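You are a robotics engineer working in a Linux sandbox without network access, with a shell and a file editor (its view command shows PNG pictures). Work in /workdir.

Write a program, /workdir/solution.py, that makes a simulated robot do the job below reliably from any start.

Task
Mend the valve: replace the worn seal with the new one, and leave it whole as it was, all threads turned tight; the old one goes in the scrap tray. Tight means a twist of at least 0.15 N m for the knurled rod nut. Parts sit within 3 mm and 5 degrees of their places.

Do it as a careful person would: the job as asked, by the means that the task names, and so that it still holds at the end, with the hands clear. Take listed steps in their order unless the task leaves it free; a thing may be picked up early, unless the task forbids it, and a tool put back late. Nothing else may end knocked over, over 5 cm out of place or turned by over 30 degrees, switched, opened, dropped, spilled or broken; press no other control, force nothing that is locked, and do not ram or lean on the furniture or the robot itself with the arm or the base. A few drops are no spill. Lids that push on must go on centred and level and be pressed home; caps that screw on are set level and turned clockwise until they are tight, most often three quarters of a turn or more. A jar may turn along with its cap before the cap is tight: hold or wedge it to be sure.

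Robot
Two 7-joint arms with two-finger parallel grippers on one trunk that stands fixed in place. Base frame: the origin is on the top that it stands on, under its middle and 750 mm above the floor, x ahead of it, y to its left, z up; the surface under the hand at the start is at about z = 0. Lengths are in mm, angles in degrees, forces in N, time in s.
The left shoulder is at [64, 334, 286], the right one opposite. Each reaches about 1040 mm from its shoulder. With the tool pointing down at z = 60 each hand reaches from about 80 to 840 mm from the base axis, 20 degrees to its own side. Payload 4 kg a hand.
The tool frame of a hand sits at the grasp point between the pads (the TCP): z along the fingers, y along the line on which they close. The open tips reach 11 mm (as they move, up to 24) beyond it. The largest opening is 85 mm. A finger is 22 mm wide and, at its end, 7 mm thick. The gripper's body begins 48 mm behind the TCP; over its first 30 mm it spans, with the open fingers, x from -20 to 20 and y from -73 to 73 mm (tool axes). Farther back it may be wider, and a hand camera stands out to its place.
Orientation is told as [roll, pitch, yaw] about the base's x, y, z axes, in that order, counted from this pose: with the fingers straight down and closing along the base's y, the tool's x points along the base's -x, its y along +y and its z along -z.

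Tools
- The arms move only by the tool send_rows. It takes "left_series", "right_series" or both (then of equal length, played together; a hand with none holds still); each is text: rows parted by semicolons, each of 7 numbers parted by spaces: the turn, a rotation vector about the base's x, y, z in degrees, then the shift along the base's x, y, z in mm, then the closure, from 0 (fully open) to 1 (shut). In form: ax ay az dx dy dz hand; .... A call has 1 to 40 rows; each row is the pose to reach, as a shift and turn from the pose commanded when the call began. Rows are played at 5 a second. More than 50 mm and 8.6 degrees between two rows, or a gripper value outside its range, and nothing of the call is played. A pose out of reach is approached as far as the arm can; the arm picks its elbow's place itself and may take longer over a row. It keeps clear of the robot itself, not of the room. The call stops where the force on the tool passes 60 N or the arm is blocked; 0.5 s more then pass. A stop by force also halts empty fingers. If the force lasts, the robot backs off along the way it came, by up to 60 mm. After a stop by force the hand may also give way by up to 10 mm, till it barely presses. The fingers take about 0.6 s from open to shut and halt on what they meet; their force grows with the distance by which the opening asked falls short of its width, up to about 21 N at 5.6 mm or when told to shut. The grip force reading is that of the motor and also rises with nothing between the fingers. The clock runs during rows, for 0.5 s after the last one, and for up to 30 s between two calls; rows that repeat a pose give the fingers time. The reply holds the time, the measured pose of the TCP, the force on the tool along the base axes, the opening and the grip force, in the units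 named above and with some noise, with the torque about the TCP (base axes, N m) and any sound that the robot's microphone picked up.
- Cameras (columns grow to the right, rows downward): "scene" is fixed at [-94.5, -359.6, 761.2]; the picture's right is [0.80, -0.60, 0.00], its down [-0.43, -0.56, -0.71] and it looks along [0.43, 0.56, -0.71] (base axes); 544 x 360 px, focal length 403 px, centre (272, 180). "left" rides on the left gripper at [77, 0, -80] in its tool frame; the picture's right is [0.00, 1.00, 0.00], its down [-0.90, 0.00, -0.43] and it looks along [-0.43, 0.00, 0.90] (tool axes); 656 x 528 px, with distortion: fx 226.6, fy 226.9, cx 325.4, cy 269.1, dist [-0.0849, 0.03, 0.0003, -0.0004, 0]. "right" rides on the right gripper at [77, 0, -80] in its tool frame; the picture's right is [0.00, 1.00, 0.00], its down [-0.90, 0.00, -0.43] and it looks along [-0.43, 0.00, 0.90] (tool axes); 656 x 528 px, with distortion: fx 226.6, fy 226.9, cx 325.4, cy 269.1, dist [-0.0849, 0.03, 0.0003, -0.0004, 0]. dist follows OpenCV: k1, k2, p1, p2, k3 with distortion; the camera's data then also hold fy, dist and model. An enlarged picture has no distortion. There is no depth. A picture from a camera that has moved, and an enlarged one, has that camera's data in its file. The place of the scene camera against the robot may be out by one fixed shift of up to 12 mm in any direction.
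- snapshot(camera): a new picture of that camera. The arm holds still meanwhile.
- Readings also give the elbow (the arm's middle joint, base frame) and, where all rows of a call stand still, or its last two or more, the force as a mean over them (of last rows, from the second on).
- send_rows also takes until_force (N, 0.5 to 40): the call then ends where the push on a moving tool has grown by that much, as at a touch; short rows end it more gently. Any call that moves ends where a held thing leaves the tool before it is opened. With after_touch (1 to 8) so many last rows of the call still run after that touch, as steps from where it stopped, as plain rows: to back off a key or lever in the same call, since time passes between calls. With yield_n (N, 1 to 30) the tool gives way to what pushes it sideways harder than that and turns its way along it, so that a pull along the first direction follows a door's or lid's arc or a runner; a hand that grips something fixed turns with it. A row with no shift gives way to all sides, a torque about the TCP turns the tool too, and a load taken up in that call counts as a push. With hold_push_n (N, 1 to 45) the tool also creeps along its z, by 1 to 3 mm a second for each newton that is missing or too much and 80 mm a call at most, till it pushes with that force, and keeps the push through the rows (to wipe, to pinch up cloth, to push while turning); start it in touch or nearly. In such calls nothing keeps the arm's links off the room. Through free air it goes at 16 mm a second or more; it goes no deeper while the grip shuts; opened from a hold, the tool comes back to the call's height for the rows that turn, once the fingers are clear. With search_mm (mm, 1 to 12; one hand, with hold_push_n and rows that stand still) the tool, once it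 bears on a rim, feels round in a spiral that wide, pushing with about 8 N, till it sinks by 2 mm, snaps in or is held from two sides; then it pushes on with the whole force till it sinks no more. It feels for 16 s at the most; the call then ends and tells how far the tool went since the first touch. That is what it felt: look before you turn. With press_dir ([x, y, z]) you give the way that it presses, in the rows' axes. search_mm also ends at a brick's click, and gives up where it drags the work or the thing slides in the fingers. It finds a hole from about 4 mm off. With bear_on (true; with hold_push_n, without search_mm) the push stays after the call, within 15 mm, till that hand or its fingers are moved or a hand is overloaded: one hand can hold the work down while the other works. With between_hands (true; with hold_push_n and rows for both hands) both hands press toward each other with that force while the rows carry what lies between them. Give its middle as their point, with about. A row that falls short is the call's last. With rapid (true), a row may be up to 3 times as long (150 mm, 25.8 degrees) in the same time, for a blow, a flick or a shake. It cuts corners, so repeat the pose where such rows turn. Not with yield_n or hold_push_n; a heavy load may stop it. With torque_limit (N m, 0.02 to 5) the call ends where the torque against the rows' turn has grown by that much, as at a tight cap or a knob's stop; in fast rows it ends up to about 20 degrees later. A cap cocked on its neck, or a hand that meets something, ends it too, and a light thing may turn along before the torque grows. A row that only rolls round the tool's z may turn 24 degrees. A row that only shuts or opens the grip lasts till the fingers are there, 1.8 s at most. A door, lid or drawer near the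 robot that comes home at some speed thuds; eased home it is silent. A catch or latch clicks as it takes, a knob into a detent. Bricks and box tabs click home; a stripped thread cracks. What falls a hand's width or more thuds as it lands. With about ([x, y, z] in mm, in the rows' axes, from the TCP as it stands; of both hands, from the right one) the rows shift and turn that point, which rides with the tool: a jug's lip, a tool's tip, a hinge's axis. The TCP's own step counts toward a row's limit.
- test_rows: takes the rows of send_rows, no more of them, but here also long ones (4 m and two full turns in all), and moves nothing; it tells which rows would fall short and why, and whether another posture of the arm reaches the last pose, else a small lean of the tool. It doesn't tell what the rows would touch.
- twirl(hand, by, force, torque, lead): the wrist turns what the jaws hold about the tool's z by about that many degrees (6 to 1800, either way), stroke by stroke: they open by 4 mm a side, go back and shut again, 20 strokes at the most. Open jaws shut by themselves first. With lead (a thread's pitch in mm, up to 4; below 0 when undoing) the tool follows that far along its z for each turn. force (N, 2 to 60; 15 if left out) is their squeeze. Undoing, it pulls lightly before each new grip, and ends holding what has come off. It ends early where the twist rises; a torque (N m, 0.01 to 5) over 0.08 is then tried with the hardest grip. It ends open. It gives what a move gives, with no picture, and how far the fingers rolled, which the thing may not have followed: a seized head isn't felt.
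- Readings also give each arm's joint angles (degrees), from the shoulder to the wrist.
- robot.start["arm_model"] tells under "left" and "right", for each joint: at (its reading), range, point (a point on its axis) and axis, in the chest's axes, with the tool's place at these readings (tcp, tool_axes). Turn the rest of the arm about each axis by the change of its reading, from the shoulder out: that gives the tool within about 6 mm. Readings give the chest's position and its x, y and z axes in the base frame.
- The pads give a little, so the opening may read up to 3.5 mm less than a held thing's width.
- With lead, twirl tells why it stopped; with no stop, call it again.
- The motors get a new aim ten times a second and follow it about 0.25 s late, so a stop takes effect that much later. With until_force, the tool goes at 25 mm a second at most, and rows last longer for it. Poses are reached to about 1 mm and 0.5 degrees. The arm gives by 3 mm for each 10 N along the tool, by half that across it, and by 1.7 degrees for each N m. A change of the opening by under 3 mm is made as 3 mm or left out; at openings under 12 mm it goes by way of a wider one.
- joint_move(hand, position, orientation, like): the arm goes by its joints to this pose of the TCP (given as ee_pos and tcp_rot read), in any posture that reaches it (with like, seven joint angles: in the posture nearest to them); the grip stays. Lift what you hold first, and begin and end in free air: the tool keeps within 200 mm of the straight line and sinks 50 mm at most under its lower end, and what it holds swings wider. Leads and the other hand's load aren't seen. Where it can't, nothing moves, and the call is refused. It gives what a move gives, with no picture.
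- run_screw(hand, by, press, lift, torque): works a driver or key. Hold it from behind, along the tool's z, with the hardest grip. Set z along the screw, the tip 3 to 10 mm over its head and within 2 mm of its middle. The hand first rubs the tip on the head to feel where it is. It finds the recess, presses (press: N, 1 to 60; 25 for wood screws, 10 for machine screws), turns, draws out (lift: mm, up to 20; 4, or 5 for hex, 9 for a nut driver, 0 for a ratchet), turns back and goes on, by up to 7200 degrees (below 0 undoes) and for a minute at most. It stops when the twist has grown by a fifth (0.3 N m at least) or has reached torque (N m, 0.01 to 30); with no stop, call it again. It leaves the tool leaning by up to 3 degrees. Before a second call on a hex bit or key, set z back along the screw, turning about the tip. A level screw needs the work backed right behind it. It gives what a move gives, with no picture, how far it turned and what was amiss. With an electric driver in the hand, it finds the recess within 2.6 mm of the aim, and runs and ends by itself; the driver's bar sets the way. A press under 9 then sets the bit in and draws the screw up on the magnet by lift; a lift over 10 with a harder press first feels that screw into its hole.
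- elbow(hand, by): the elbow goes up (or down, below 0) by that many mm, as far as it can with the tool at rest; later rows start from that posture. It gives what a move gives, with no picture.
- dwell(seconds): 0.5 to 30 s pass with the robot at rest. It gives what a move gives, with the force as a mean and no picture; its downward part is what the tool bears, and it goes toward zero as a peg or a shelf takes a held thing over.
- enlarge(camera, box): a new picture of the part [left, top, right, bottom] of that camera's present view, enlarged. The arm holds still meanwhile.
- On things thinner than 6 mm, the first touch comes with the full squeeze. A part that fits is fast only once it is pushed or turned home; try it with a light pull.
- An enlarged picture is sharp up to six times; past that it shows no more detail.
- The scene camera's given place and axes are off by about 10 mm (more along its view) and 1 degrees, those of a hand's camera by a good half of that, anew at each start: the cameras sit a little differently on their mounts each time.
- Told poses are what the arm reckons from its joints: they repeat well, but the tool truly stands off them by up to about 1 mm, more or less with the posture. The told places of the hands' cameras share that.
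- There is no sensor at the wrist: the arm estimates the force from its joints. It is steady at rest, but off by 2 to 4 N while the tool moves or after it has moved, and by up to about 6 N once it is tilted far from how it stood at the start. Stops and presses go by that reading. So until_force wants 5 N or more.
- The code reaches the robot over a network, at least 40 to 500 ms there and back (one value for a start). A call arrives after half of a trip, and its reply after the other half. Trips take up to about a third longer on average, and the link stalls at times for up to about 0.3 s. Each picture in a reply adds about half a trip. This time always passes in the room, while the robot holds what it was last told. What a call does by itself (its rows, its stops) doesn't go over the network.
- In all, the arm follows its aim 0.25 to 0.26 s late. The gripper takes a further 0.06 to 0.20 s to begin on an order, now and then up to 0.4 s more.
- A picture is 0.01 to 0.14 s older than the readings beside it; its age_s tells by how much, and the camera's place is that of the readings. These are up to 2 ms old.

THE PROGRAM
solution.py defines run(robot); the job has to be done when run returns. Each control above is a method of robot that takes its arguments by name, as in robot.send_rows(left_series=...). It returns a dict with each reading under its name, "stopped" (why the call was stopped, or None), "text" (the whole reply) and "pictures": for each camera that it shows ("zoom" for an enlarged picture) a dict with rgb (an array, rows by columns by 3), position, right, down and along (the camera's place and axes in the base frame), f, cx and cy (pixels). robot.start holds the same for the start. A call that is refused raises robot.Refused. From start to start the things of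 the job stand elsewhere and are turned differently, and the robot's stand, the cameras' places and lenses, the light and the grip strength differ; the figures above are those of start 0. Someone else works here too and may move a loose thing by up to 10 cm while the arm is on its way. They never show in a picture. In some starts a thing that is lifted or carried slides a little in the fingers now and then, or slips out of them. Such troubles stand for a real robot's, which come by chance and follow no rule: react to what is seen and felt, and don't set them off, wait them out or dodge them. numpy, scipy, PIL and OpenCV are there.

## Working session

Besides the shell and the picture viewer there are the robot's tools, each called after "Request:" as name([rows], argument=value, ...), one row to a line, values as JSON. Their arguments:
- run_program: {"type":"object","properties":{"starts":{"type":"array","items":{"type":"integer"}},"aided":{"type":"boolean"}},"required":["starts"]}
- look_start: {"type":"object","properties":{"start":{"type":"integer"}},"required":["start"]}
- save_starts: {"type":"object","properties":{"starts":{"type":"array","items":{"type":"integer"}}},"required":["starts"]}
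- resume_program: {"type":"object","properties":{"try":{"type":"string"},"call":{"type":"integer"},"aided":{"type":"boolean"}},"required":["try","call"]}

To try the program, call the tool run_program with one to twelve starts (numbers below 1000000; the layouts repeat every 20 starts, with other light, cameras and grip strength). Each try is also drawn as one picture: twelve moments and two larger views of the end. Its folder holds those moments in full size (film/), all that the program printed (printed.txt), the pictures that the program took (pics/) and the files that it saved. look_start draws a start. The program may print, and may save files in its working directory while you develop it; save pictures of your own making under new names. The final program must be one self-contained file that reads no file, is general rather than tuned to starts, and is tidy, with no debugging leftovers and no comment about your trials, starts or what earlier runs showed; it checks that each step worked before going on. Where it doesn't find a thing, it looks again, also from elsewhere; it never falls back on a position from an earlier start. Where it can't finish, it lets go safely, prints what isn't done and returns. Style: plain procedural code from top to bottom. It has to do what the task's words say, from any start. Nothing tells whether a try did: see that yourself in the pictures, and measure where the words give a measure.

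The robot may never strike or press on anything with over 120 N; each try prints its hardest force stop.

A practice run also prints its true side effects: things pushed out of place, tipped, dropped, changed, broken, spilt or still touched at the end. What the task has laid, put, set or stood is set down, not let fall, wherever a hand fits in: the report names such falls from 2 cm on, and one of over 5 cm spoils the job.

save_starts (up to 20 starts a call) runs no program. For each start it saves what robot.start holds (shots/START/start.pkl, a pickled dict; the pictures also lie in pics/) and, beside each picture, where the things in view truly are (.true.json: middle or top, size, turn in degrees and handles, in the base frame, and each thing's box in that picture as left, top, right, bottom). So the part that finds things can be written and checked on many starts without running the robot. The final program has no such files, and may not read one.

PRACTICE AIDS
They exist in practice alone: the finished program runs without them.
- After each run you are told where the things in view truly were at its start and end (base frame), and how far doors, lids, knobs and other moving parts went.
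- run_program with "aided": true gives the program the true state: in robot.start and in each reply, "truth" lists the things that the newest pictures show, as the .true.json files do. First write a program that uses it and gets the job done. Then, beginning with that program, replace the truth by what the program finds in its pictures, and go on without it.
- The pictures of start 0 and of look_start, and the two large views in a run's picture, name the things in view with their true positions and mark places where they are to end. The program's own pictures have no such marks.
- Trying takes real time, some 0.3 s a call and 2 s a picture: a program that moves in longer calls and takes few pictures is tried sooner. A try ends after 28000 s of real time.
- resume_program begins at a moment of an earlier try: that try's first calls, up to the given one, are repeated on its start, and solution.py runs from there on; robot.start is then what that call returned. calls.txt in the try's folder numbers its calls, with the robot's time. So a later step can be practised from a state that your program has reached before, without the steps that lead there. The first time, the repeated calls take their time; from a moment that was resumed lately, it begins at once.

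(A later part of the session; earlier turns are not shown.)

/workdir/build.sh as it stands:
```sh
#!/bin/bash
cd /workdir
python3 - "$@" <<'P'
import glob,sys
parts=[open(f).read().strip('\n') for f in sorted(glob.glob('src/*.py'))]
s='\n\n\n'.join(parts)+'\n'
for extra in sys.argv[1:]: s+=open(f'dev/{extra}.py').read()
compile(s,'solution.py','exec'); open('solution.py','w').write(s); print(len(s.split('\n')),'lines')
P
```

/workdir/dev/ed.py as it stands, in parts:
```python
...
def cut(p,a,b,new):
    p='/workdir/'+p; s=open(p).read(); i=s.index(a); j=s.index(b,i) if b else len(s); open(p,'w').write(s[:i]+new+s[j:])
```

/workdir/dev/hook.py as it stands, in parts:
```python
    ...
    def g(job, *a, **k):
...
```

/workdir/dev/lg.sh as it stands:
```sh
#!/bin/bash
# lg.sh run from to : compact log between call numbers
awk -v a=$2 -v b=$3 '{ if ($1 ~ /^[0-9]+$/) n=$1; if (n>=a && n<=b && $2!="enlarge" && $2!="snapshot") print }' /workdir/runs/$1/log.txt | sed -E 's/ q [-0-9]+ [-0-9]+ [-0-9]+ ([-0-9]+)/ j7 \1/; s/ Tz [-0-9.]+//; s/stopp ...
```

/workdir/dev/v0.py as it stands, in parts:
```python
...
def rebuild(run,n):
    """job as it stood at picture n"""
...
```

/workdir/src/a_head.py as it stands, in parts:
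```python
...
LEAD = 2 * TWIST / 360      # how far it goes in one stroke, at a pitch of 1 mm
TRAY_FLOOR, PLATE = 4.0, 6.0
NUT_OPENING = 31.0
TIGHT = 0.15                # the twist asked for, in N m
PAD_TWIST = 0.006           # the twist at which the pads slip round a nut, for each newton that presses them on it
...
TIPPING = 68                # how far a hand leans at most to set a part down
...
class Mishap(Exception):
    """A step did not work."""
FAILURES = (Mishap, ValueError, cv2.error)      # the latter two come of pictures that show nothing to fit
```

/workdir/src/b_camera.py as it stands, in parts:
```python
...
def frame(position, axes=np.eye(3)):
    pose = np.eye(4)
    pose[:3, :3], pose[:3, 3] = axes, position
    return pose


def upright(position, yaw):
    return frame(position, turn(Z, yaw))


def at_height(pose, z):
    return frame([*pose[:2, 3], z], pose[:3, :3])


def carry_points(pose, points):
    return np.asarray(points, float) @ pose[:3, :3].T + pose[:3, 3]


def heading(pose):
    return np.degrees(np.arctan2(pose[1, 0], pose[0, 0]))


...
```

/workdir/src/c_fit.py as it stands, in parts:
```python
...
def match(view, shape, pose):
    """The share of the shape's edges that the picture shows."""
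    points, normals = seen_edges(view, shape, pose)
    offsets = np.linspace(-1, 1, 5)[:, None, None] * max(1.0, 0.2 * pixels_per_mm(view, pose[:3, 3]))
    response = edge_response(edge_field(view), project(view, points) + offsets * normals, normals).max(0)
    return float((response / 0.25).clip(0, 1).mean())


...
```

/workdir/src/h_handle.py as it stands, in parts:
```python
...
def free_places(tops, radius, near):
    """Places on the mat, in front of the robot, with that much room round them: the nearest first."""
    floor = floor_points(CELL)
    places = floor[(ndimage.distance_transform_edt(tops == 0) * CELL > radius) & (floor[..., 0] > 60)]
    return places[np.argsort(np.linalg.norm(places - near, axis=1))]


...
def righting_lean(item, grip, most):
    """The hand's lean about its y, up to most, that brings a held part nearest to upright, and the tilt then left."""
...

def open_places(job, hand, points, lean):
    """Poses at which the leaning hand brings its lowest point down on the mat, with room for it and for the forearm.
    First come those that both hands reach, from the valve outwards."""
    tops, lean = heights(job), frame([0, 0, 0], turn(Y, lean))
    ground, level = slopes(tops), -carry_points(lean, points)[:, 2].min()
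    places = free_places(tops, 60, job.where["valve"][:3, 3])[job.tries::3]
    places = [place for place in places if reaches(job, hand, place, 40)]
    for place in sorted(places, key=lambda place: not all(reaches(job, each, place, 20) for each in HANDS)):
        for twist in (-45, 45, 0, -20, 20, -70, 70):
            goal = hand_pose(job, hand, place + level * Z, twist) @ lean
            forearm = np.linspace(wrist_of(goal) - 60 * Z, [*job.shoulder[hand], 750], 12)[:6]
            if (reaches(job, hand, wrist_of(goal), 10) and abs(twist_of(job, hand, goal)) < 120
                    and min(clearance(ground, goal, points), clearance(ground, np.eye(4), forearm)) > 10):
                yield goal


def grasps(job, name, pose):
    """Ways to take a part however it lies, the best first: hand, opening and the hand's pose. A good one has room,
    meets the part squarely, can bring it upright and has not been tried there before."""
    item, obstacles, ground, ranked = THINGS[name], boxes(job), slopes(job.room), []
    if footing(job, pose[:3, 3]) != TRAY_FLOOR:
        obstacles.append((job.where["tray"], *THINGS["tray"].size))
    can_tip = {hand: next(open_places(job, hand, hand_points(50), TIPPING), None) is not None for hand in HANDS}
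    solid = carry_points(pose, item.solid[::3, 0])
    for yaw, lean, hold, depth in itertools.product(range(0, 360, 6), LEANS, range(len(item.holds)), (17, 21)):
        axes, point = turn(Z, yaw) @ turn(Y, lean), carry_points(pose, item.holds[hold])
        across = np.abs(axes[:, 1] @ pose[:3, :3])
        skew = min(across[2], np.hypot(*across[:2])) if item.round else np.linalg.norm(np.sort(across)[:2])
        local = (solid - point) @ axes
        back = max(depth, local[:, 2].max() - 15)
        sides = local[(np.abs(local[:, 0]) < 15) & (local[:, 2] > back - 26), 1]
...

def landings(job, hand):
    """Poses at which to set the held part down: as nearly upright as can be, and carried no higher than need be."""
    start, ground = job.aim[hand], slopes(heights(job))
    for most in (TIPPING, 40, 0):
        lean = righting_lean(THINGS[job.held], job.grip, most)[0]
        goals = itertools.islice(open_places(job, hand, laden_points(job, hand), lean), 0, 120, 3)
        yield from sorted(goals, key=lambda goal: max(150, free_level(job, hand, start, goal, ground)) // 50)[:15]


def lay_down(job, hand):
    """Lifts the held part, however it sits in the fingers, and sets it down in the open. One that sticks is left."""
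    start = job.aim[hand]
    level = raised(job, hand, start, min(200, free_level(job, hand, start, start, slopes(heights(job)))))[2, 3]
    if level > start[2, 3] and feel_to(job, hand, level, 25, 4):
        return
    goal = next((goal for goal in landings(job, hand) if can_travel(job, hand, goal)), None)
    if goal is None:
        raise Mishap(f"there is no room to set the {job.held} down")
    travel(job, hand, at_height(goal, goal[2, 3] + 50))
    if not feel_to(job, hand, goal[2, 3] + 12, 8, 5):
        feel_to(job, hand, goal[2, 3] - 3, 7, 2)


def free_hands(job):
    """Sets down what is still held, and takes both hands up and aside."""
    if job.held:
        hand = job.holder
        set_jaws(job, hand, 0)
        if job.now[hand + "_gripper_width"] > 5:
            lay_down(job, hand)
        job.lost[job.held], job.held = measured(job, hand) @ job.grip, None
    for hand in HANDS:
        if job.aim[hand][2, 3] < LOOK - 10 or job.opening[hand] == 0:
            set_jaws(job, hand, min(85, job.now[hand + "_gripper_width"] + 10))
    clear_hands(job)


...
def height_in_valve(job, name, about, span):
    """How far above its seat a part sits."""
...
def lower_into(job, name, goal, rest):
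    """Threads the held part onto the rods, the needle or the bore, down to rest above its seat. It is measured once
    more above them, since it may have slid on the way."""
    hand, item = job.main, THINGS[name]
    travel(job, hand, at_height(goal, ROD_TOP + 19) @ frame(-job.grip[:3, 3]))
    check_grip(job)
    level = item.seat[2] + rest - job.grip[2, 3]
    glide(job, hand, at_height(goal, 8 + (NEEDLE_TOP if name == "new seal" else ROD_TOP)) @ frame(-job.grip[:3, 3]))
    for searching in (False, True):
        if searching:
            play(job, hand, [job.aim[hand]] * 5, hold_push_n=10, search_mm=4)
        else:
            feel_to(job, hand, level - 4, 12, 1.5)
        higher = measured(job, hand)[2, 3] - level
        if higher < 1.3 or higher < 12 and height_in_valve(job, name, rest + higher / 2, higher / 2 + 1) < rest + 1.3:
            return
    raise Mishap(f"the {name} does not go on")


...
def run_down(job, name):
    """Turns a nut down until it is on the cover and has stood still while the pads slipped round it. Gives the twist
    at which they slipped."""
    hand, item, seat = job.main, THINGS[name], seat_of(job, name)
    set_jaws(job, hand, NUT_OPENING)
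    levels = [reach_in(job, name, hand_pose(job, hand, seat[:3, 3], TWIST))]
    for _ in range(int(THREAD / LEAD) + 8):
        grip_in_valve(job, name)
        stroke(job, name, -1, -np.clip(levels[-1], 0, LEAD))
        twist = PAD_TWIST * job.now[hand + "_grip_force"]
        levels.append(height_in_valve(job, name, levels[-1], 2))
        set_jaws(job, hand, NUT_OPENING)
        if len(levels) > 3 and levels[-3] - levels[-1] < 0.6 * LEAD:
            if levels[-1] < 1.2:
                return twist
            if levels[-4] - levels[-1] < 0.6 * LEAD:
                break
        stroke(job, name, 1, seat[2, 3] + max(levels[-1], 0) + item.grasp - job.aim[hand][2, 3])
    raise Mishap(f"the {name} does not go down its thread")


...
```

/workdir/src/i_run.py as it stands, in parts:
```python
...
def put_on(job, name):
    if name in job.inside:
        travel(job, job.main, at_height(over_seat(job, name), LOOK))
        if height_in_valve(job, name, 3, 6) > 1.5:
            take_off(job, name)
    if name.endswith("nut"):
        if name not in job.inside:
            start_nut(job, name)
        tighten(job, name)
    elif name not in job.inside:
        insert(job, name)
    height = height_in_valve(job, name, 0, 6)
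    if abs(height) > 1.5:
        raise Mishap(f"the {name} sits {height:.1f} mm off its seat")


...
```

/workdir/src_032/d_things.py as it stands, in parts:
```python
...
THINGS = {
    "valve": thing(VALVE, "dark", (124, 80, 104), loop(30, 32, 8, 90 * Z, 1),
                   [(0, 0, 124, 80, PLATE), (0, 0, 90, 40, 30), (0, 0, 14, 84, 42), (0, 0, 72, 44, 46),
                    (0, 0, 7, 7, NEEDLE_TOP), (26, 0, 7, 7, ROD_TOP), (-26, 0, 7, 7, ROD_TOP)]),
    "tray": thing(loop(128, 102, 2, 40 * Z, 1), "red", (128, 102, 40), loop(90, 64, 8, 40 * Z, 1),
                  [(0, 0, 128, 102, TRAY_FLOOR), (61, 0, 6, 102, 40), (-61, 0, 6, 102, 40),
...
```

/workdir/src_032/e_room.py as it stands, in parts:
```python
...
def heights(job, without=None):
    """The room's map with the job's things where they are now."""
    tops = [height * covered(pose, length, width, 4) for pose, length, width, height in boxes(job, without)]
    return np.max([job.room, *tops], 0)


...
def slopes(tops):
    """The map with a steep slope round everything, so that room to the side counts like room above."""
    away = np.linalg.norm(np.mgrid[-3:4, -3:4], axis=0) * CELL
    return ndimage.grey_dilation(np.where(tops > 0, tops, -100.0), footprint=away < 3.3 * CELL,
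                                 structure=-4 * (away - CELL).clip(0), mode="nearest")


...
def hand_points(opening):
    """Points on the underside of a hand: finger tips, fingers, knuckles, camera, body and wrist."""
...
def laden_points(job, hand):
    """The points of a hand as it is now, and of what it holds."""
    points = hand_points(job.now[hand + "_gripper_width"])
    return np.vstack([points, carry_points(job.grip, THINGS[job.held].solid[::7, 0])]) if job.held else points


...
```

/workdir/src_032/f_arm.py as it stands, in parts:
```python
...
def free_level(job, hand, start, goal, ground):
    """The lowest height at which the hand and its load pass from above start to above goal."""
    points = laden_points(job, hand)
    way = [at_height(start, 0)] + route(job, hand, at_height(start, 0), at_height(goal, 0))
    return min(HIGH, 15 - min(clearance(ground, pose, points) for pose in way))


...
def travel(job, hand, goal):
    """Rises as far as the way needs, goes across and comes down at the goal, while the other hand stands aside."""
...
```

View /tmp/m.png

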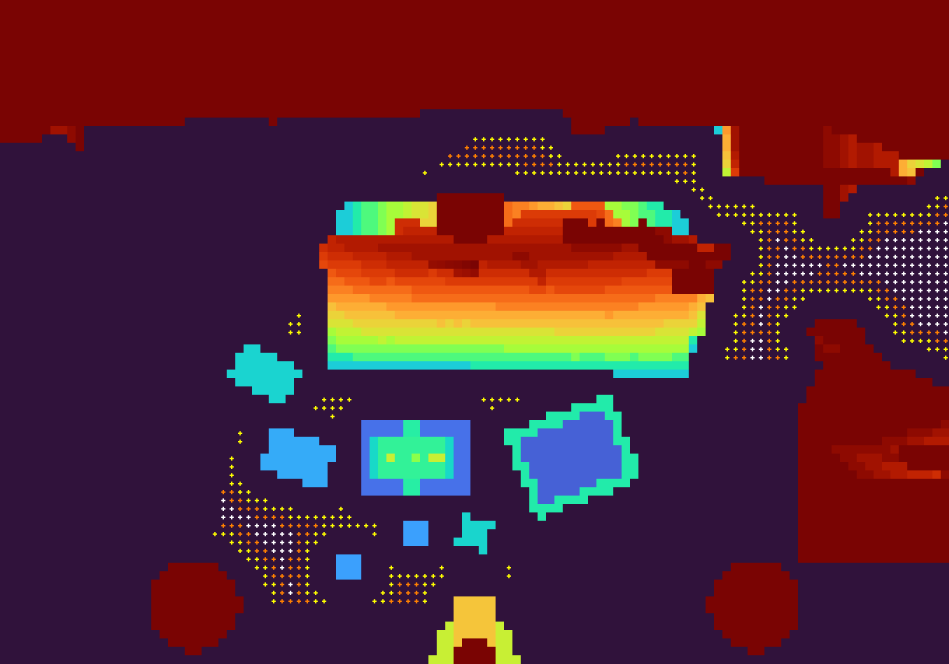

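```bash
cd /workdir && bash dev/lg.sh 037_start245 262 290 170; echo ======; bash dev/lg.sh 037_start256 296 335 170
```

```text
  fit 182.08 -4.62 0.00 y0.0 -> 182.63 -4.27 0.00 y0.0 q0.98
  look new seal OK 
263 r t598 | 183.0 -4.9 150.2 | 0.1 -0.2 -90.2 F 0.6 -0.2 0.7 w 43.7 0.0 j7 -30
264 r t599 | 182.9 -4.6 69.7 | 0.1 -0.2 -90.1 F -0.5 -1.5 0.1 w 43.7 0.1 j7 -39
265 r until_=8 t602 | 182.4 -4.9 29.9 | 0.1 -0.2 -90.1 F -0.8 0.1 1.8 w 43.7 0.0 j7 -45
266 r t604 | 182.9 -4.9 30.1 | -0.3 0.0 -90.2 F 0.1 0.7 1.6 w 27.6 45.0 j7 -44
>> take_hold right new seal
>> check_grip
  fit 182.63 -4.27 0.00 y-0.0 -> 182.82 -4.27 0.47 y-0.0 q0.91
  look new seal OK 
  grip -0.63 0.07 -29.63 y90.2 t0.3
>> lower_into new seal
268 r t606 | 182.3 -4.2 149.1 | -0.2 0.0 -90.2 F 0.4 0.2 -0.4 w 27.6 44.9 j7 -30
269 r t607 | 240.0 120.8 148.1 | -0.2 0.0 -90.2 F 0.8 -1.1 -0.2 w 27.6 45.1 j7 -20
>> check_grip
  fit 239.97 121.43 118.47 y0.0 t0.1 -> 239.97 121.43 118.50 y0.0 t0.1 q0.89
  look new seal OK 
  grip -0.63 0.07 -29.60 y90.2 t0.3
271 r t609 | 239.7 120.5 109.8 | -0.1 0.3 -89.7 F 2.2 -1.7 1.3 w 27.6 45.6 j7 -21
272 r until_=12 t616 | 240.2 120.7 72.0 | -0.2 0.3 -89.6 F 0.5 -3.0 9.2 w 27.6 45.0 j7 -24
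273 r t617 | 240.1 120.7 71.9 | -0.1 0.3 -89.7 F 1.0 -1.1 0.5 w 38.4 0.0 j7 -24
274 r t619 | 239.8 120.4 150.0 | -0.1 0.3 -89.7 F -0.1 -0.2 0.2 w 38.4 0.1 j7 -19
  fit 239.85 121.55 42.00 y89.9 -> 239.85 121.55 43.81 y89.9 q0.85
  look new seal OK 
!! MISHAP the new seal sits 1.8 mm off its seat
>> recover
>> free_hands
276 l t620 | 370.2 499.5 399.9 | 0.0 -0.1 -151.4 F -0.8 -0.8 0.5 w 85.2 0.1 j7 1
277 r t623 | 240.0 120.5 400.2 | -0.1 0.4 -89.7 F 0.1 -0.2 0.2 w 38.4 0.1 j7 -5
278 r t624 | 240.0 120.5 400.0 | -0.1 0.3 -89.7 F 0.1 -0.1 0.2 w 38.4 0.1 j7 -5
279 join r t628 | 370.3 -500.5 400.3 | -0.1 -0.2 151.3 F -0.3 -0.9 -0.1 w 38.4 0.1 j7 0
>> put_on new seal
280 r t634 | 239.1 121.6 399.9 | 0.0 -0.1 -90.3 F 1.5 -0.7 -0.1 w 38.4 0.1 j7 8
281 r t636 | 239.8 121.1 150.1 | 0.1 0.2 -89.9 F 0.1 0.1 0.1 w 38.4 0.1 j7 0
  fit 239.85 121.55 45.00 y89.9 -> 239.85 121.55 43.21 y89.9 q0.83
  look new seal OK 
  fit 239.85 121.55 42.00 y89.9 -> 239.85 121.55 43.21 y89.9 q0.83
  look new seal OK 
>> put_on barrel
>> insert barrel
>> pick right barrel
284 r t638 | 239.9 121.2 150.0 | 0.1 0.2 -89.9 F 0.1 -0.1 0.1 w 60.5 0.1 j7 0
285 r t640 | 239.8 259.5 149.9 | -0.1 -0.2 -106.9 F 0.5 0.4 2.0 w 60.5 0.0 j7 -13
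  fit 240.59 259.55 0.00 y73.2 -> 239.95 259.87 0.00 y73.2 q0.99
  look barrel OK 
287 r t642 | 240.8 260.4 150.0 | -0.1 -0.1 -106.8 F 1.0 -0.1 0.3 w 60.5 0.1 j7 -13
288 r t643 | 239.7 259.7 70.2 | 0.0 0.1 -106.8 F 0.3 -0.8 1.1 w 60.5 0.0 j7 -15
289 r until_=8 t646 | 240.6 259.9 32.2 | 0.0 0.1 -106.8 F -0.3 -0.7 1.2 w 60.5 0.1 j7 -15
290 r t648 | 240.6 259.8 32.1 | 0.0 0.1 -106.8 F 0.0 -0.2 0.8 w 44.0 44.6 j7 -15
>> take_hold right barrel
>> check_grip
======
296 l t728 | 190.3 -28.2 149.5 | 0.0 0.2 90.3 F 1.6 0.2 -0.2 w 27.6 40.6 j7 -4
>> check_grip
  fit 190.09 -28.33 119.24 y135.4 t0.2 -> 190.10 -28.33 119.25 y135.4 t0.2 q0.76
  look new seal OK 
  grip -0.02 0.20 -30.25 y45.1 t0.3
298 l t730 | 190.4 -28.4 109.8 | 0.1 0.0 89.9 F -0.6 -0.2 2.0 w 27.6 41.0 j7 -7
299 l until_=12 t737 | 190.0 -28.1 72.3 | -0.1 0.1 90.0 F -1.4 1.9 12.4 w 27.6 40.7 j7 -11
300 l t739 | 189.7 -27.8 72.3 | -0.1 0.1 90.0 F -0.1 0.2 2.0 w 38.5 0.0 j7 -11
301 l t740 | 189.8 -28.2 150.3 | 0.1 0.0 90.0 F -0.3 0.4 0.2 w 38.5 0.1 j7 -3
  fit 190.05 -28.20 42.00 y-90.0 -> 190.05 -28.20 42.55 y-90.0 q0.66
  look new seal OK 
>> put_on barrel
>> insert barrel
>> pick left barrel
303 l t742 | 189.8 -28.2 149.9 | 0.1 -0.1 90.0 F -0.5 0.6 0.0 w 60.3 0.2 j7 -3
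304 l t746 | 329.5 220.6 150.0 | 0.3 0.0 -171.7 F 1.5 -1.4 0.5 w 60.3 0.1 j7 -35
  fit 329.89 220.16 0.00 y8.0 -> 329.57 219.61 0.00 y8.0 q0.94
  look barrel OK 
306 l t748 | 329.6 220.3 149.9 | 0.2 0.0 -171.8 F 1.6 -1.3 0.6 w 60.3 0.1 j7 -35
307 l t749 | 329.8 219.5 70.3 | -0.1 0.1 -172.3 F -1.3 0.2 0.3 w 60.3 0.1 j7 -41
308 l until_=8 t751 | 329.9 219.9 46.6 | -0.3 0.1 -172.3 F -1.3 -0.1 3.2 w 60.3 0.1 j7 -42 STOP7: the force on the tool changed by as much as was asked; the commanded pos
!! MISHAP the barrel has something in the way of the fingers
>> recover
>> free_hands
309 l t753 | 329.4 219.2 46.4 | -0.2 0.1 -172.3 F -0.1 1.1 1.4 w 70.5 0.0 j7 -42
310 l t756 | 329.3 218.9 399.4 | -0.2 0.2 -172.3 F 0.7 1.2 -1.2 w 70.5 0.1 j7 -29
311 r t757 | 370.0 -500.1 400.2 | 0.1 -0.2 151.3 F 0.1 3.9 0.0 w 37.7 0.0 j7 -0
312 l t758 | 329.4 219.0 399.3 | -0.2 0.1 -172.3 F 0.3 1.0 -1.2 w 70.5 0.2 j7 -29
313 join l t761 | 369.9 500.1 399.7 | 0.1 -0.3 -151.3 F 0.8 -0.3 1.9 w 70.5 0.1 j7 0
>> put_right barrel
>> find barrel
314 l t766 | 329.7 219.1 400.0 | 0.0 -0.1 67.8 F 0.7 2.1 0.4 w 70.5 0.0 j7 92
316 l t770 | 329.2 219.9 399.4 | 0.0 0.3 157.7 F 1.4 0.7 1.0 w 70.5 0.0 j7 2
318 l t773 | 329.3 219.9 400.3 | 0.0 -0.2 -112.4 F 0.5 -0.4 1.2 w 70.5 0.0 j7 -87
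>> examine barrel
320 l t777 | 316.1 228.0 400.2 | -0.1 -0.2 -176.4 F 0.5 0.0 1.2 w 70.5 0.1 j7 -21
322 l t800 | 328.6 270.2 399.9 | 0.0 0.1 -77.5 F -0.3 -1.2 0.9 w 70.5 0.0 j7 -111
323 l t802 | 328.5 269.5 149.6 | 0.0 0.1 -77.6 F 0.3 0.0 1.8 w 70.5 0.1 j7 -126
  seen at 324 272 0 : 322 271 14 tilt 0 s0.95 []
## SEEN barrel -299 132 14 t0
>> put_on barrel
>> insert barrel
>> pick left barrel
325 l t815 | 328.7 269.6 149.8 | 0.0 0.1 -77.5 F 0.3 0.0 2.0 w 60.3 0.1 j7 -126
326 l t818 | 322.1 271.5 150.2 | 0.1 -0.1 -165.6 F 0.6 0.0 1.6 w 60.3 0.1 j7 -48
  fit 322.02 271.30 0.00 y14.7 -> 321.80 271.04 0.00 y14.5 q0.97
  look barrel OK 
328 l t820 | 322.3 271.7 150.3 | 0.1 -0.1 -165.4 F 0.4 -0.3 1.4 w 60.3 0.1 j7 -48
329 l t821 | 321.9 270.7 70.2 | 0.1 -0.2 -165.4 F 0.1 -0.7 1.8 w 60.3 0.0 j7 -67
330 l until_=8 t824 | 321.4 270.6 32.3 | 0.1 -0.1 -165.5 F 0.0 1.0 2.5 w 60.3 0.2 j7 -76
331 l t826 | 321.5 270.5 32.4 | 0.0 -0.1 -165.5 F 0.0 0.0 1.7 w 43.9 40.6 j7 -76
>> take_hold left barrel
>> check_grip
  fit 321.80 271.04 0.00 y14.5 -> 321.61 270.38 0.24 y14.6 q0.95
  look barrel OK 
  grip -0.13 0.14 -32.16 y-179.9 t0.1
>> lower_into barrel
333 l t829 | 321.4 270.8 151.3 | 0.1 -0.1 -165.4 F 0.9 -0.4 -2.2 w 43.9 41.0 j7 -49
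334 l t832 | 190.0 -28.0 151.2 | 0.1 0.3 89.8 F 0.0 0.5 -2.4 w 43.9 40.8 j7 -23
>> check_grip
  fit 189.80 -28.30 119.04 y-90.1 t0.4 -> 189.76 -28.27 118.99 y-90.3 t0.4 q0.94
  look barrel OK 
  grip -0.10 0.18 -32.21 y179.9 t0.1
```

```bash
cd /workdir && cat > dev/seats.py <<'E'
import glob,re,sys,numpy as np
seat={'new seal':42,'barrel':46,'piston':61,'cover':74,'first nut':90,'second nut':90}
out={k:[] for k in seat}
for f in sorted(glob.glob('/workdir/runs/0[2-9]*/log.txt')):
    run=f.split('/')[-2]
    if int(run[:3])<int(sys.argv[1]): continue
    L=open(f).read().split('\n'); cur=None
    for i,l in enumerate(L[:-2]):
        if l.startswith('>> put_on'): cur=l[10:]
        m=re.match(r'\s+fit \S+ \S+ (\S+) .*-> \S+ \S+ (\S+) .*q(\S+)',l)
        if m and cur and ('look '+cur+' OK') in L[i+1] and float(m[1])==seat[cur] and (L[i+2].startswith(('>> put_on','>> free_hands','!! MISHAP the '+cur+' sits'))):
            out[cur].append((float(m[2])-seat[cur],float(m[3]),run))
for k,v in out.items():
    a=np.array([x[0] for x in v]); q=np.array([x[1] for x in v])
    print(k,len(a),'h',np.round(np.percentile(a,[0,10,50,90,100]),2),'q',np.round(np.percentile(q,[0,10,50]),2),[(round(x[0],1),x[2]) for x in v if abs(x[0])>1.0])
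E
python3 dev/seats.py 21
```

```text
new seal 46 h [-1.06 -0.47  0.21  0.91  1.81] q [0.6  0.66 0.75] [(1.4, '032_start242'), (-1.1, '032_start252'), (1.8, '037_start245'), (1.2, '037_start245')]
barrel 45 h [-1.43 -1.1  -0.63  0.03  0.43] q [0.8  0.85 0.89] [(-1.1, '021_start112'), (-1.2, '021_start114'), (-1.1, '029_start219'), (-1.1, '030_start206'), (-1.4, '031_start226'), (-1.3, '032_start250'), (-1.4, '037_start253')]
piston 45 h [-0.71 -0.28  0.1   0.92  1.25] q [0.68 0.7  0.76] [(1.2, '031_start223'), (1.2, '032_start243')]
cover 41 h [-0.85 -0.57 -0.14  0.18  1.01] q [0.63 0.67 0.75] [(1.0, '029_start216')]
first nut 41 h [-0.63 -0.34  0.08  0.66  0.89] q [0.79 0.8  0.89] []
second nut 45 h [-0.85 -0.42  0.1   0.79  1.18] q [0.73 0.77 0.89] [(1.0, '028_start16'), (1.2, '032_start243')]
```

```bash
cd /workdir && cat > dev/lev.py <<'E'
import glob,re,sys,numpy as np
res=[]; un=[]
for f in sorted(glob.glob('/workdir/runs/0[2-9]*/log.txt')):
    run=f.split('/')[-2]
    if int(run[:3])<int(sys.argv[1]): continue
    L=open(f).read().split('\n'); cur=None; seq=[]
    for i,l in enumerate(L[:-1]):
        if l.startswith('>>') or l.startswith('!!'):
            if cur=='t' and len(seq)>3: res.append((run,seq,l))
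            if cur=='u' and len(seq)>3: un.append((run,seq,l))
            cur='t' if l.startswith('>> tighten') else 'u' if l.startswith('>> unscrew') else None; seq=[]
        m=re.match(r'\s+fit \S+ \S+ (\S+) .*-> \S+ \S+ (\S+) .*q(\S+)',l)
        if m and cur: seq.append(round(float(m[2])-90,2))
last=np.array([s[-1] if 'cinch' in l else s[-2] for _,s,l in res])
print(len(last),np.round(np.percentile(last,[0,10,50,90,100]),2))
for i in np.argsort(-last)[:5]: print(res[i])
print('strokes',np.bincount([len(s) for _,s,_ in res]))
d=np.array([abs(s[-2]-s[-3]) for _,s,l in res]); print('noise',np.round(np.percentile(d,[50,90,100]),2))
print('unscrew strokes',np.bincount([len(s) for _,s,_ in un]), 'end',np.round(np.percentile([s[-1] for _,s,_ in un],[0,10,50,90,100]),2))
for u in un:
    if len(u[1])>11: print(u)
E
python3 dev/lev.py 28
```

```text
76 [-0.89 -0.39  0.04  0.41  1.19]
('028_start4', [1.96, 1.53, 0.57, 0.48, 0.66, 1.19, 0.84], '>> put_on second nut')
('028_start16', [6.39, 5.13, 4.35, 3.8, 2.93, 2.52, 1.91, 1.48, 0.83, 0.81, 0.66, 0.84, 1.36], '>> put_on second nut')
('037_start253', [4.89, 5.45, 4.81, 4.23, 3.4, 2.65, 2.29, 1.36, 0.56, 0.88, 0.77, 0.81], '>> free_hands')
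('028_start16', [5.92, 5.09, 4.3, 3.63, 3.18, 2.69, 1.77, 0.89, 0.52, 0.69, 1.02], '>> free_hands')
('037_start253', [5.5, 5.0, 4.34, 3.52, 3.23, 2.55, 1.67, 0.9, 0.54, 0.47, 0.55, 0.57], '>> put_on second nut')
strokes [ 0  0  0  0  1  1  2  2  0  0  3 19 45  3]
noise [0.11 0.39 0.98]
unscrew strokes [ 0  0  0  0  0  0  0  0  0  4 16 69] end [5.39 5.86 6.57 7.09 7.54]
```

```bash
cd /workdir && python3 - <<'E'
def rep(f,a,b):
    s=open('src/'+f).read(); assert s.count(a)==1,(f,a,s.count(a)); open('src/'+f,'w').write(s.replace(a,b))
rep('a_head.py','''NUT_OPENING = 31.0
''','''SEATED = 2.2                # how far above its seat a part that is home may seem to a camera
NUT_OPENING = 31.0
''')
rep('h_handle.py','''        if higher < 1.3 or higher < 12 and height_in_valve(job, name, rest + higher / 2, higher / 2 + 1) < rest + 1.3:
''','''        if higher < 1.3 or higher < 12 and height_in_valve(job, name, rest + higher / 2, higher / 2 + 1) < rest + 1.8:
''')
rep('h_handle.py','''            if levels[-1] < 1.2:
                return twist
            if levels[-4] - levels[-1] < 0.6 * LEAD:
                break
''','''            stays = levels[-4] - levels[-1] < 0.6 * LEAD
            if levels[-1] < (SEATED if stays else SEATED / 2):
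                return twist
            if stays:
                break
''')
rep('i_run.py','3, 6) > 1.5:','3, 6) > SEATED:')
rep('i_run.py','''    if abs(height) > 1.5:
        raise Mishap(f"the {name} sits {height:.1f} mm off its seat")''','''    if height > SEATED:
        raise Mishap(f"the {name} sits {height:.1f} mm above its seat")''')
rep('h_handle.py','''def open_places(job, hand, points, lean):''','''def open_places(job, hand, points, lean, room):''')
rep('h_handle.py','''free_places(tops, 60, job''','''free_places(tops, room, job''')
rep('h_handle.py','''hand_points(50), TIPPING), None)''','''hand_points(50), TIPPING, 35), None)''')
rep('h_handle.py','''    for most in (TIPPING, 40, 0):
        lean = righting_lean(THINGS[job.held], job.grip, most)[0]
        goals = itertools.islice(open_places(job, hand, laden_points(job, hand), lean), 0, 120, 3)
''','''    for most, room in itertools.product((TIPPING, 40, 0), (60, 35)):
        lean = righting_lean(THINGS[job.held], job.grip, most)[0]
        goals = itertools.islice(open_places(job, hand, laden_points(job, hand), lean, room), 0, 120, 3)
''')
rep('h_handle.py','''    """Lifts the held part, however it sits in the fingers, and sets it down in the open. One that sticks is left."""''',
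'''    """Lifts the held part, however it sits in the fingers, and sets it down in the open. One that sticks is left;
    one for which there is no room goes straight down again."""''')
rep('h_handle.py','''    if goal is None:
        raise Mishap(f"there is no room to set the {job.held} down")
    travel(job, hand, at_height(goal, goal[2, 3] + 50))
    if not feel_to''','''    if goal is None:
        goal = at_height(start, -carry_points(at_height(start, 0), laden_points(job, hand))[:, 2].min())
    else:
        travel(job, hand, at_height(goal, goal[2, 3] + 50))
    if not feel_to''')
rep('i_run.py','''    try:
        free_hands(job)
    except FAILURES as mishap:
        print(f"The hands are not clear: {mishap}.")
''','''    for job.tries in range(3):
        try:
            free_hands(job)
            break
        except FAILURES as mishap:
            print(f"The hands are not clear: {mishap}.")
''')
E
awk 'length>120' src/*.py
cat > /tmp/a.py <<'E'
exec(open('/workdir/dev/v0.py').read())
job=rebuild('037_start361',294); job.main='right'
job.held='new seal'; job.aim['right']=upright([125.6,142.2,55],156); job.grip=np.linalg.inv(upright([126,142.3,25.8],156))@frame([128.5,141,0]); job.now['right_gripper_width']=27.6
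for job.tries in range(3):
    t=time.time(); L=list(itertools.islice(landings(job,'right'),5)); print([(np.round(g[:3,3]).tolist(),round(heading(g))) for g in L],time.time()-t)
t=time.time(); job.held=None; print(len(grasps(job,'new seal',frame([128.5,141,0]))),time.time()-t)
E
python3 /tmp/a.py
```

```text
[([450.0, -560.0, 26.0], 150), ([160.0, 120.0, 26.0], -57), ([170.0, 150.0, 26.0], -82), ([170.0, 160.0, 26.0], -82), ([90.0, 100.0, 26.0], -113)] 0.2364332675933838
[([160.0, 130.0, 26.0], -57), ([160.0, 140.0, 26.0], -56), ([160.0, 160.0, 26.0], -56), ([160.0, 160.0, 26.0], -171), ([160.0, 180.0, 26.0], -146)] 0.22730684280395508
[([450.0, -550.0, 26.0], 151), ([300.0, 180.0, 26.0], -70), ([160.0, 150.0, 26.0], -56), ([160.0, 150.0, 26.0], -31), ([100.0, 90.0, 26.0], -140)] 0.2473294734954834
884 1.3428022861480713
```

```bash
cd /workdir && python3 - <<'E'
exec(open('dev/ed.py').read())
cut('src/h_handle.py','def landings(','def lay_down(','''def landings(job, hand):
    """Poses at which to set the held part down: as nearly upright as can be, carried no higher than need be, and with
    much room round it."""
    start, ground, points = job.aim[hand], slopes(heights(job)), laden_points(job, hand)
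    for most in (TIPPING, 40, 0):
        lean = righting_lean(THINGS[job.held], job.grip, most)[0]
        ranked = [(max(150, free_level(job, hand, start, goal, ground)) // 50 - room / 20, goal) for room in (60, 35)
                  for goal in itertools.islice(open_places(job, hand, points, lean, room), 0, 120, 3)]
        yield from [goal for _, goal in sorted(ranked, key=lambda way: way[0])[:15]]


''')
E
awk 'length>120' src/*.py; python3 /tmp/a.py; ./build.sh hook; sed -n 280,300p runs/037_start361/calls.txt | cut -c1-120; cat dev/x_drop.py
```

```text
[([160.0, 120.0, 26.0], -57), ([170.0, 150.0, 26.0], -82), ([170.0, 160.0, 26.0], -82), ([90.0, 100.0, 26.0], -113), ([450.0, -560.0, 26.0], 150)] 0.236039400100708
[([160.0, 130.0, 26.0], -57), ([160.0, 140.0, 26.0], -56), ([160.0, 160.0, 26.0], -56), ([160.0, 160.0, 26.0], -171), ([160.0, 180.0, 26.0], -146)] 0.22510433197021484
[([300.0, 180.0, 26.0], -70), ([160.0, 150.0, 26.0], -56), ([160.0, 150.0, 26.0], -31), ([100.0, 90.0, 26.0], -140), ([100.0, 100.0, 26.0], -115)] 0.24764800071716309
884 1.3777544498443604
1529 lines
280 599.6 s send_rows
281 601.9 s send_rows
282 602.9 s send_rows
283 606.7 s joint_move
284 612.0 s send_rows
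285 612.1 s snapshot
286 615.3 s send_rows
287 615.4 s snapshot
288 618.6 s send_rows
289 618.7 s snapshot
290 621.3 s send_rows
291 621.4 s enlarge
292 626.7 s send_rows
293 629.1 s send_rows
294 629.2 s enlarge
295 631.6 s send_rows
296 634.0 s send_rows
297 634.9 s send_rows
298 640.0 s joint_move
299 641.4 s test_rows
300 643.0 s send_rows


# ======== experiment: drops at random moments of a carry
import random as _rnd
_D = dict(rows=None, n=0, p=0.9, armed=False, limit=16)
_play = play
def play(job, hand, poses, **options):
    moving = np.linalg.norm(poses[-1][:3, 3] - job.aim[hand][:3, 3]) > 2
    if job.held and hand == job.holder and _D['rows'] is not None and moving and 'hold_push_n' not in options:
        step = 1 if 'until_force' not in options else 0.35
        if _D['rows'] < len(poses) * step:
            k = int(_D['rows'] / step); _D['rows'] = None; _D['n'] += 1; name = job.held
            poses = list(poses[:k + 4]); key = hand + '_series'
            rows = series(job, hand, poses)[key].split('; ')
            rows = rows[:k] + [' '.join(r.split()[:6] + ['%.3f' % max(0, 1 - (THINGS[name].pinch + 14) / 85)]) for r in rows[k:]]
            rel = (np.linalg.inv(job.where['valve']) @ poses[min(k, len(poses) - 1)])[:3, 3]
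            ask(job, 'send_rows', **{key: '; '.join(rows + rows[-1:])}, **options); job.aim[hand] = measured(job, hand)
            _log('## DROP', _D['n'], name, 'at', _f(rel, 0), 'base', _f(job.aim[hand][:3, 3], 0))
            if job.aim[hand][2, 3] > 140: set_jaws(job, hand, 0)
            else: job.opening[hand] = THINGS[name].pinch + 14
            raise Mishap('forced drop')
        _D['rows'] -= len(poses) * step
    return _play(job, hand, poses, **options)
_take = take_hold
def take_hold(job, hand, name, pose):
    _take(job, hand, name, pose); _D['rows'] = None
    if _D['armed'] and _rnd.random() < _D['p']: _D['rows'] = _rnd.choice([_rnd.uniform(2, 8), _rnd.uniform(8, 24)]); _D['armed'] = False
_recover = recover
def recover(job):
    names = list(job.lost) + ([job.held] if job.held else [])
    _recover(job)
    for n in names: _log('## FOUND', n, 'inside' if n in job.inside else 'ok' if n in job.where else '?')
def _nut(job, name):
    fetch(job, job.main, name) if name not in job.inside else take_off(job, name)
    if job.held:
        travel(job, job.main, at_height(hand_pose(job, job.main, seat_of(job, name)[:3, 3], TWIST), 146)); park(job, job.main, [job.main])
_find = find
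class _Stop(Exception): pass
_survey = survey
def survey(job):
    _D['surveys'] = _D.get('surveys', 0) + 1
    if job.lost and _D['surveys'] > 1: raise Mishap('not to be found (short)')
    _survey(job)
def find(job, name):
    _D['surveys'] = 0
    try: return _find(job, name)
    except Mishap as m:
        if 'not to be found' in str(m):
            _log('## UNFOUND', name)
            for tw in (-90, 0, 90):
                travel(job, job.main, hand_pose(job, job.main, job.where['valve'][:3, 3] + 220 * Z, tw)); close_up(job, job.main, job.where['valve'][:3, 3] + 40 * Z, 110)
                _log('## TRUTH', _L['T'])
            raise _Stop(name)
        raise
def run(robot):
    job = begin(robot); _rnd.seed(int(robot.start['left_ee_pos'][0] * 10) + int(_time.time()))
    global print
    say = print; print = lambda *a, **k: None
    try:
        steps = [(get_ready, 'things'), (take_off, 'first nut'), (take_off, 'second nut')]
        cycle = [(_nut, 'first nut'), (take_off, 'cover'), (take_off, 'piston'), (_nut, 'second nut'), (take_off, 'barrel'), (take_off, 'worn seal'), (put_on, 'new seal'), (_nut, 'first nut'), (put_on, 'barrel'), (put_on, 'piston'), (put_on, 'cover')]
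        steps += cycle + [(s, {'worn seal': 'new seal', 'new seal': 'worn seal'}.get(n, n)) for s, n in cycle]
        dead = set()
        for step, name in steps:
            if name in dead or (step is put_on and 'barrel' in dead and name in ('piston', 'cover')): continue
            _D['armed'] = True; n0 = _L['n']
            try: ok = attempt(job, step, name)
            except _Stop as e: ok = False; name = e.args[0]
            if not ok:
                say('FAILED', step.__name__, name, n0, _L['n']); _log('## FAILED', name); dead.add(name); job.lost.clear(); _D['armed'] = False; _D['rows'] = None
                if step is get_ready or len(dead) > 2: break
                free_hands(job)
            if _D['n'] >= _D['limit'] or job.now['time_s'] > 2600: break
    except Exception as e:
        _log(_tb.format_exc()); say('EXC', repr(e)[:200])
    say('drops', _D['n'])
```

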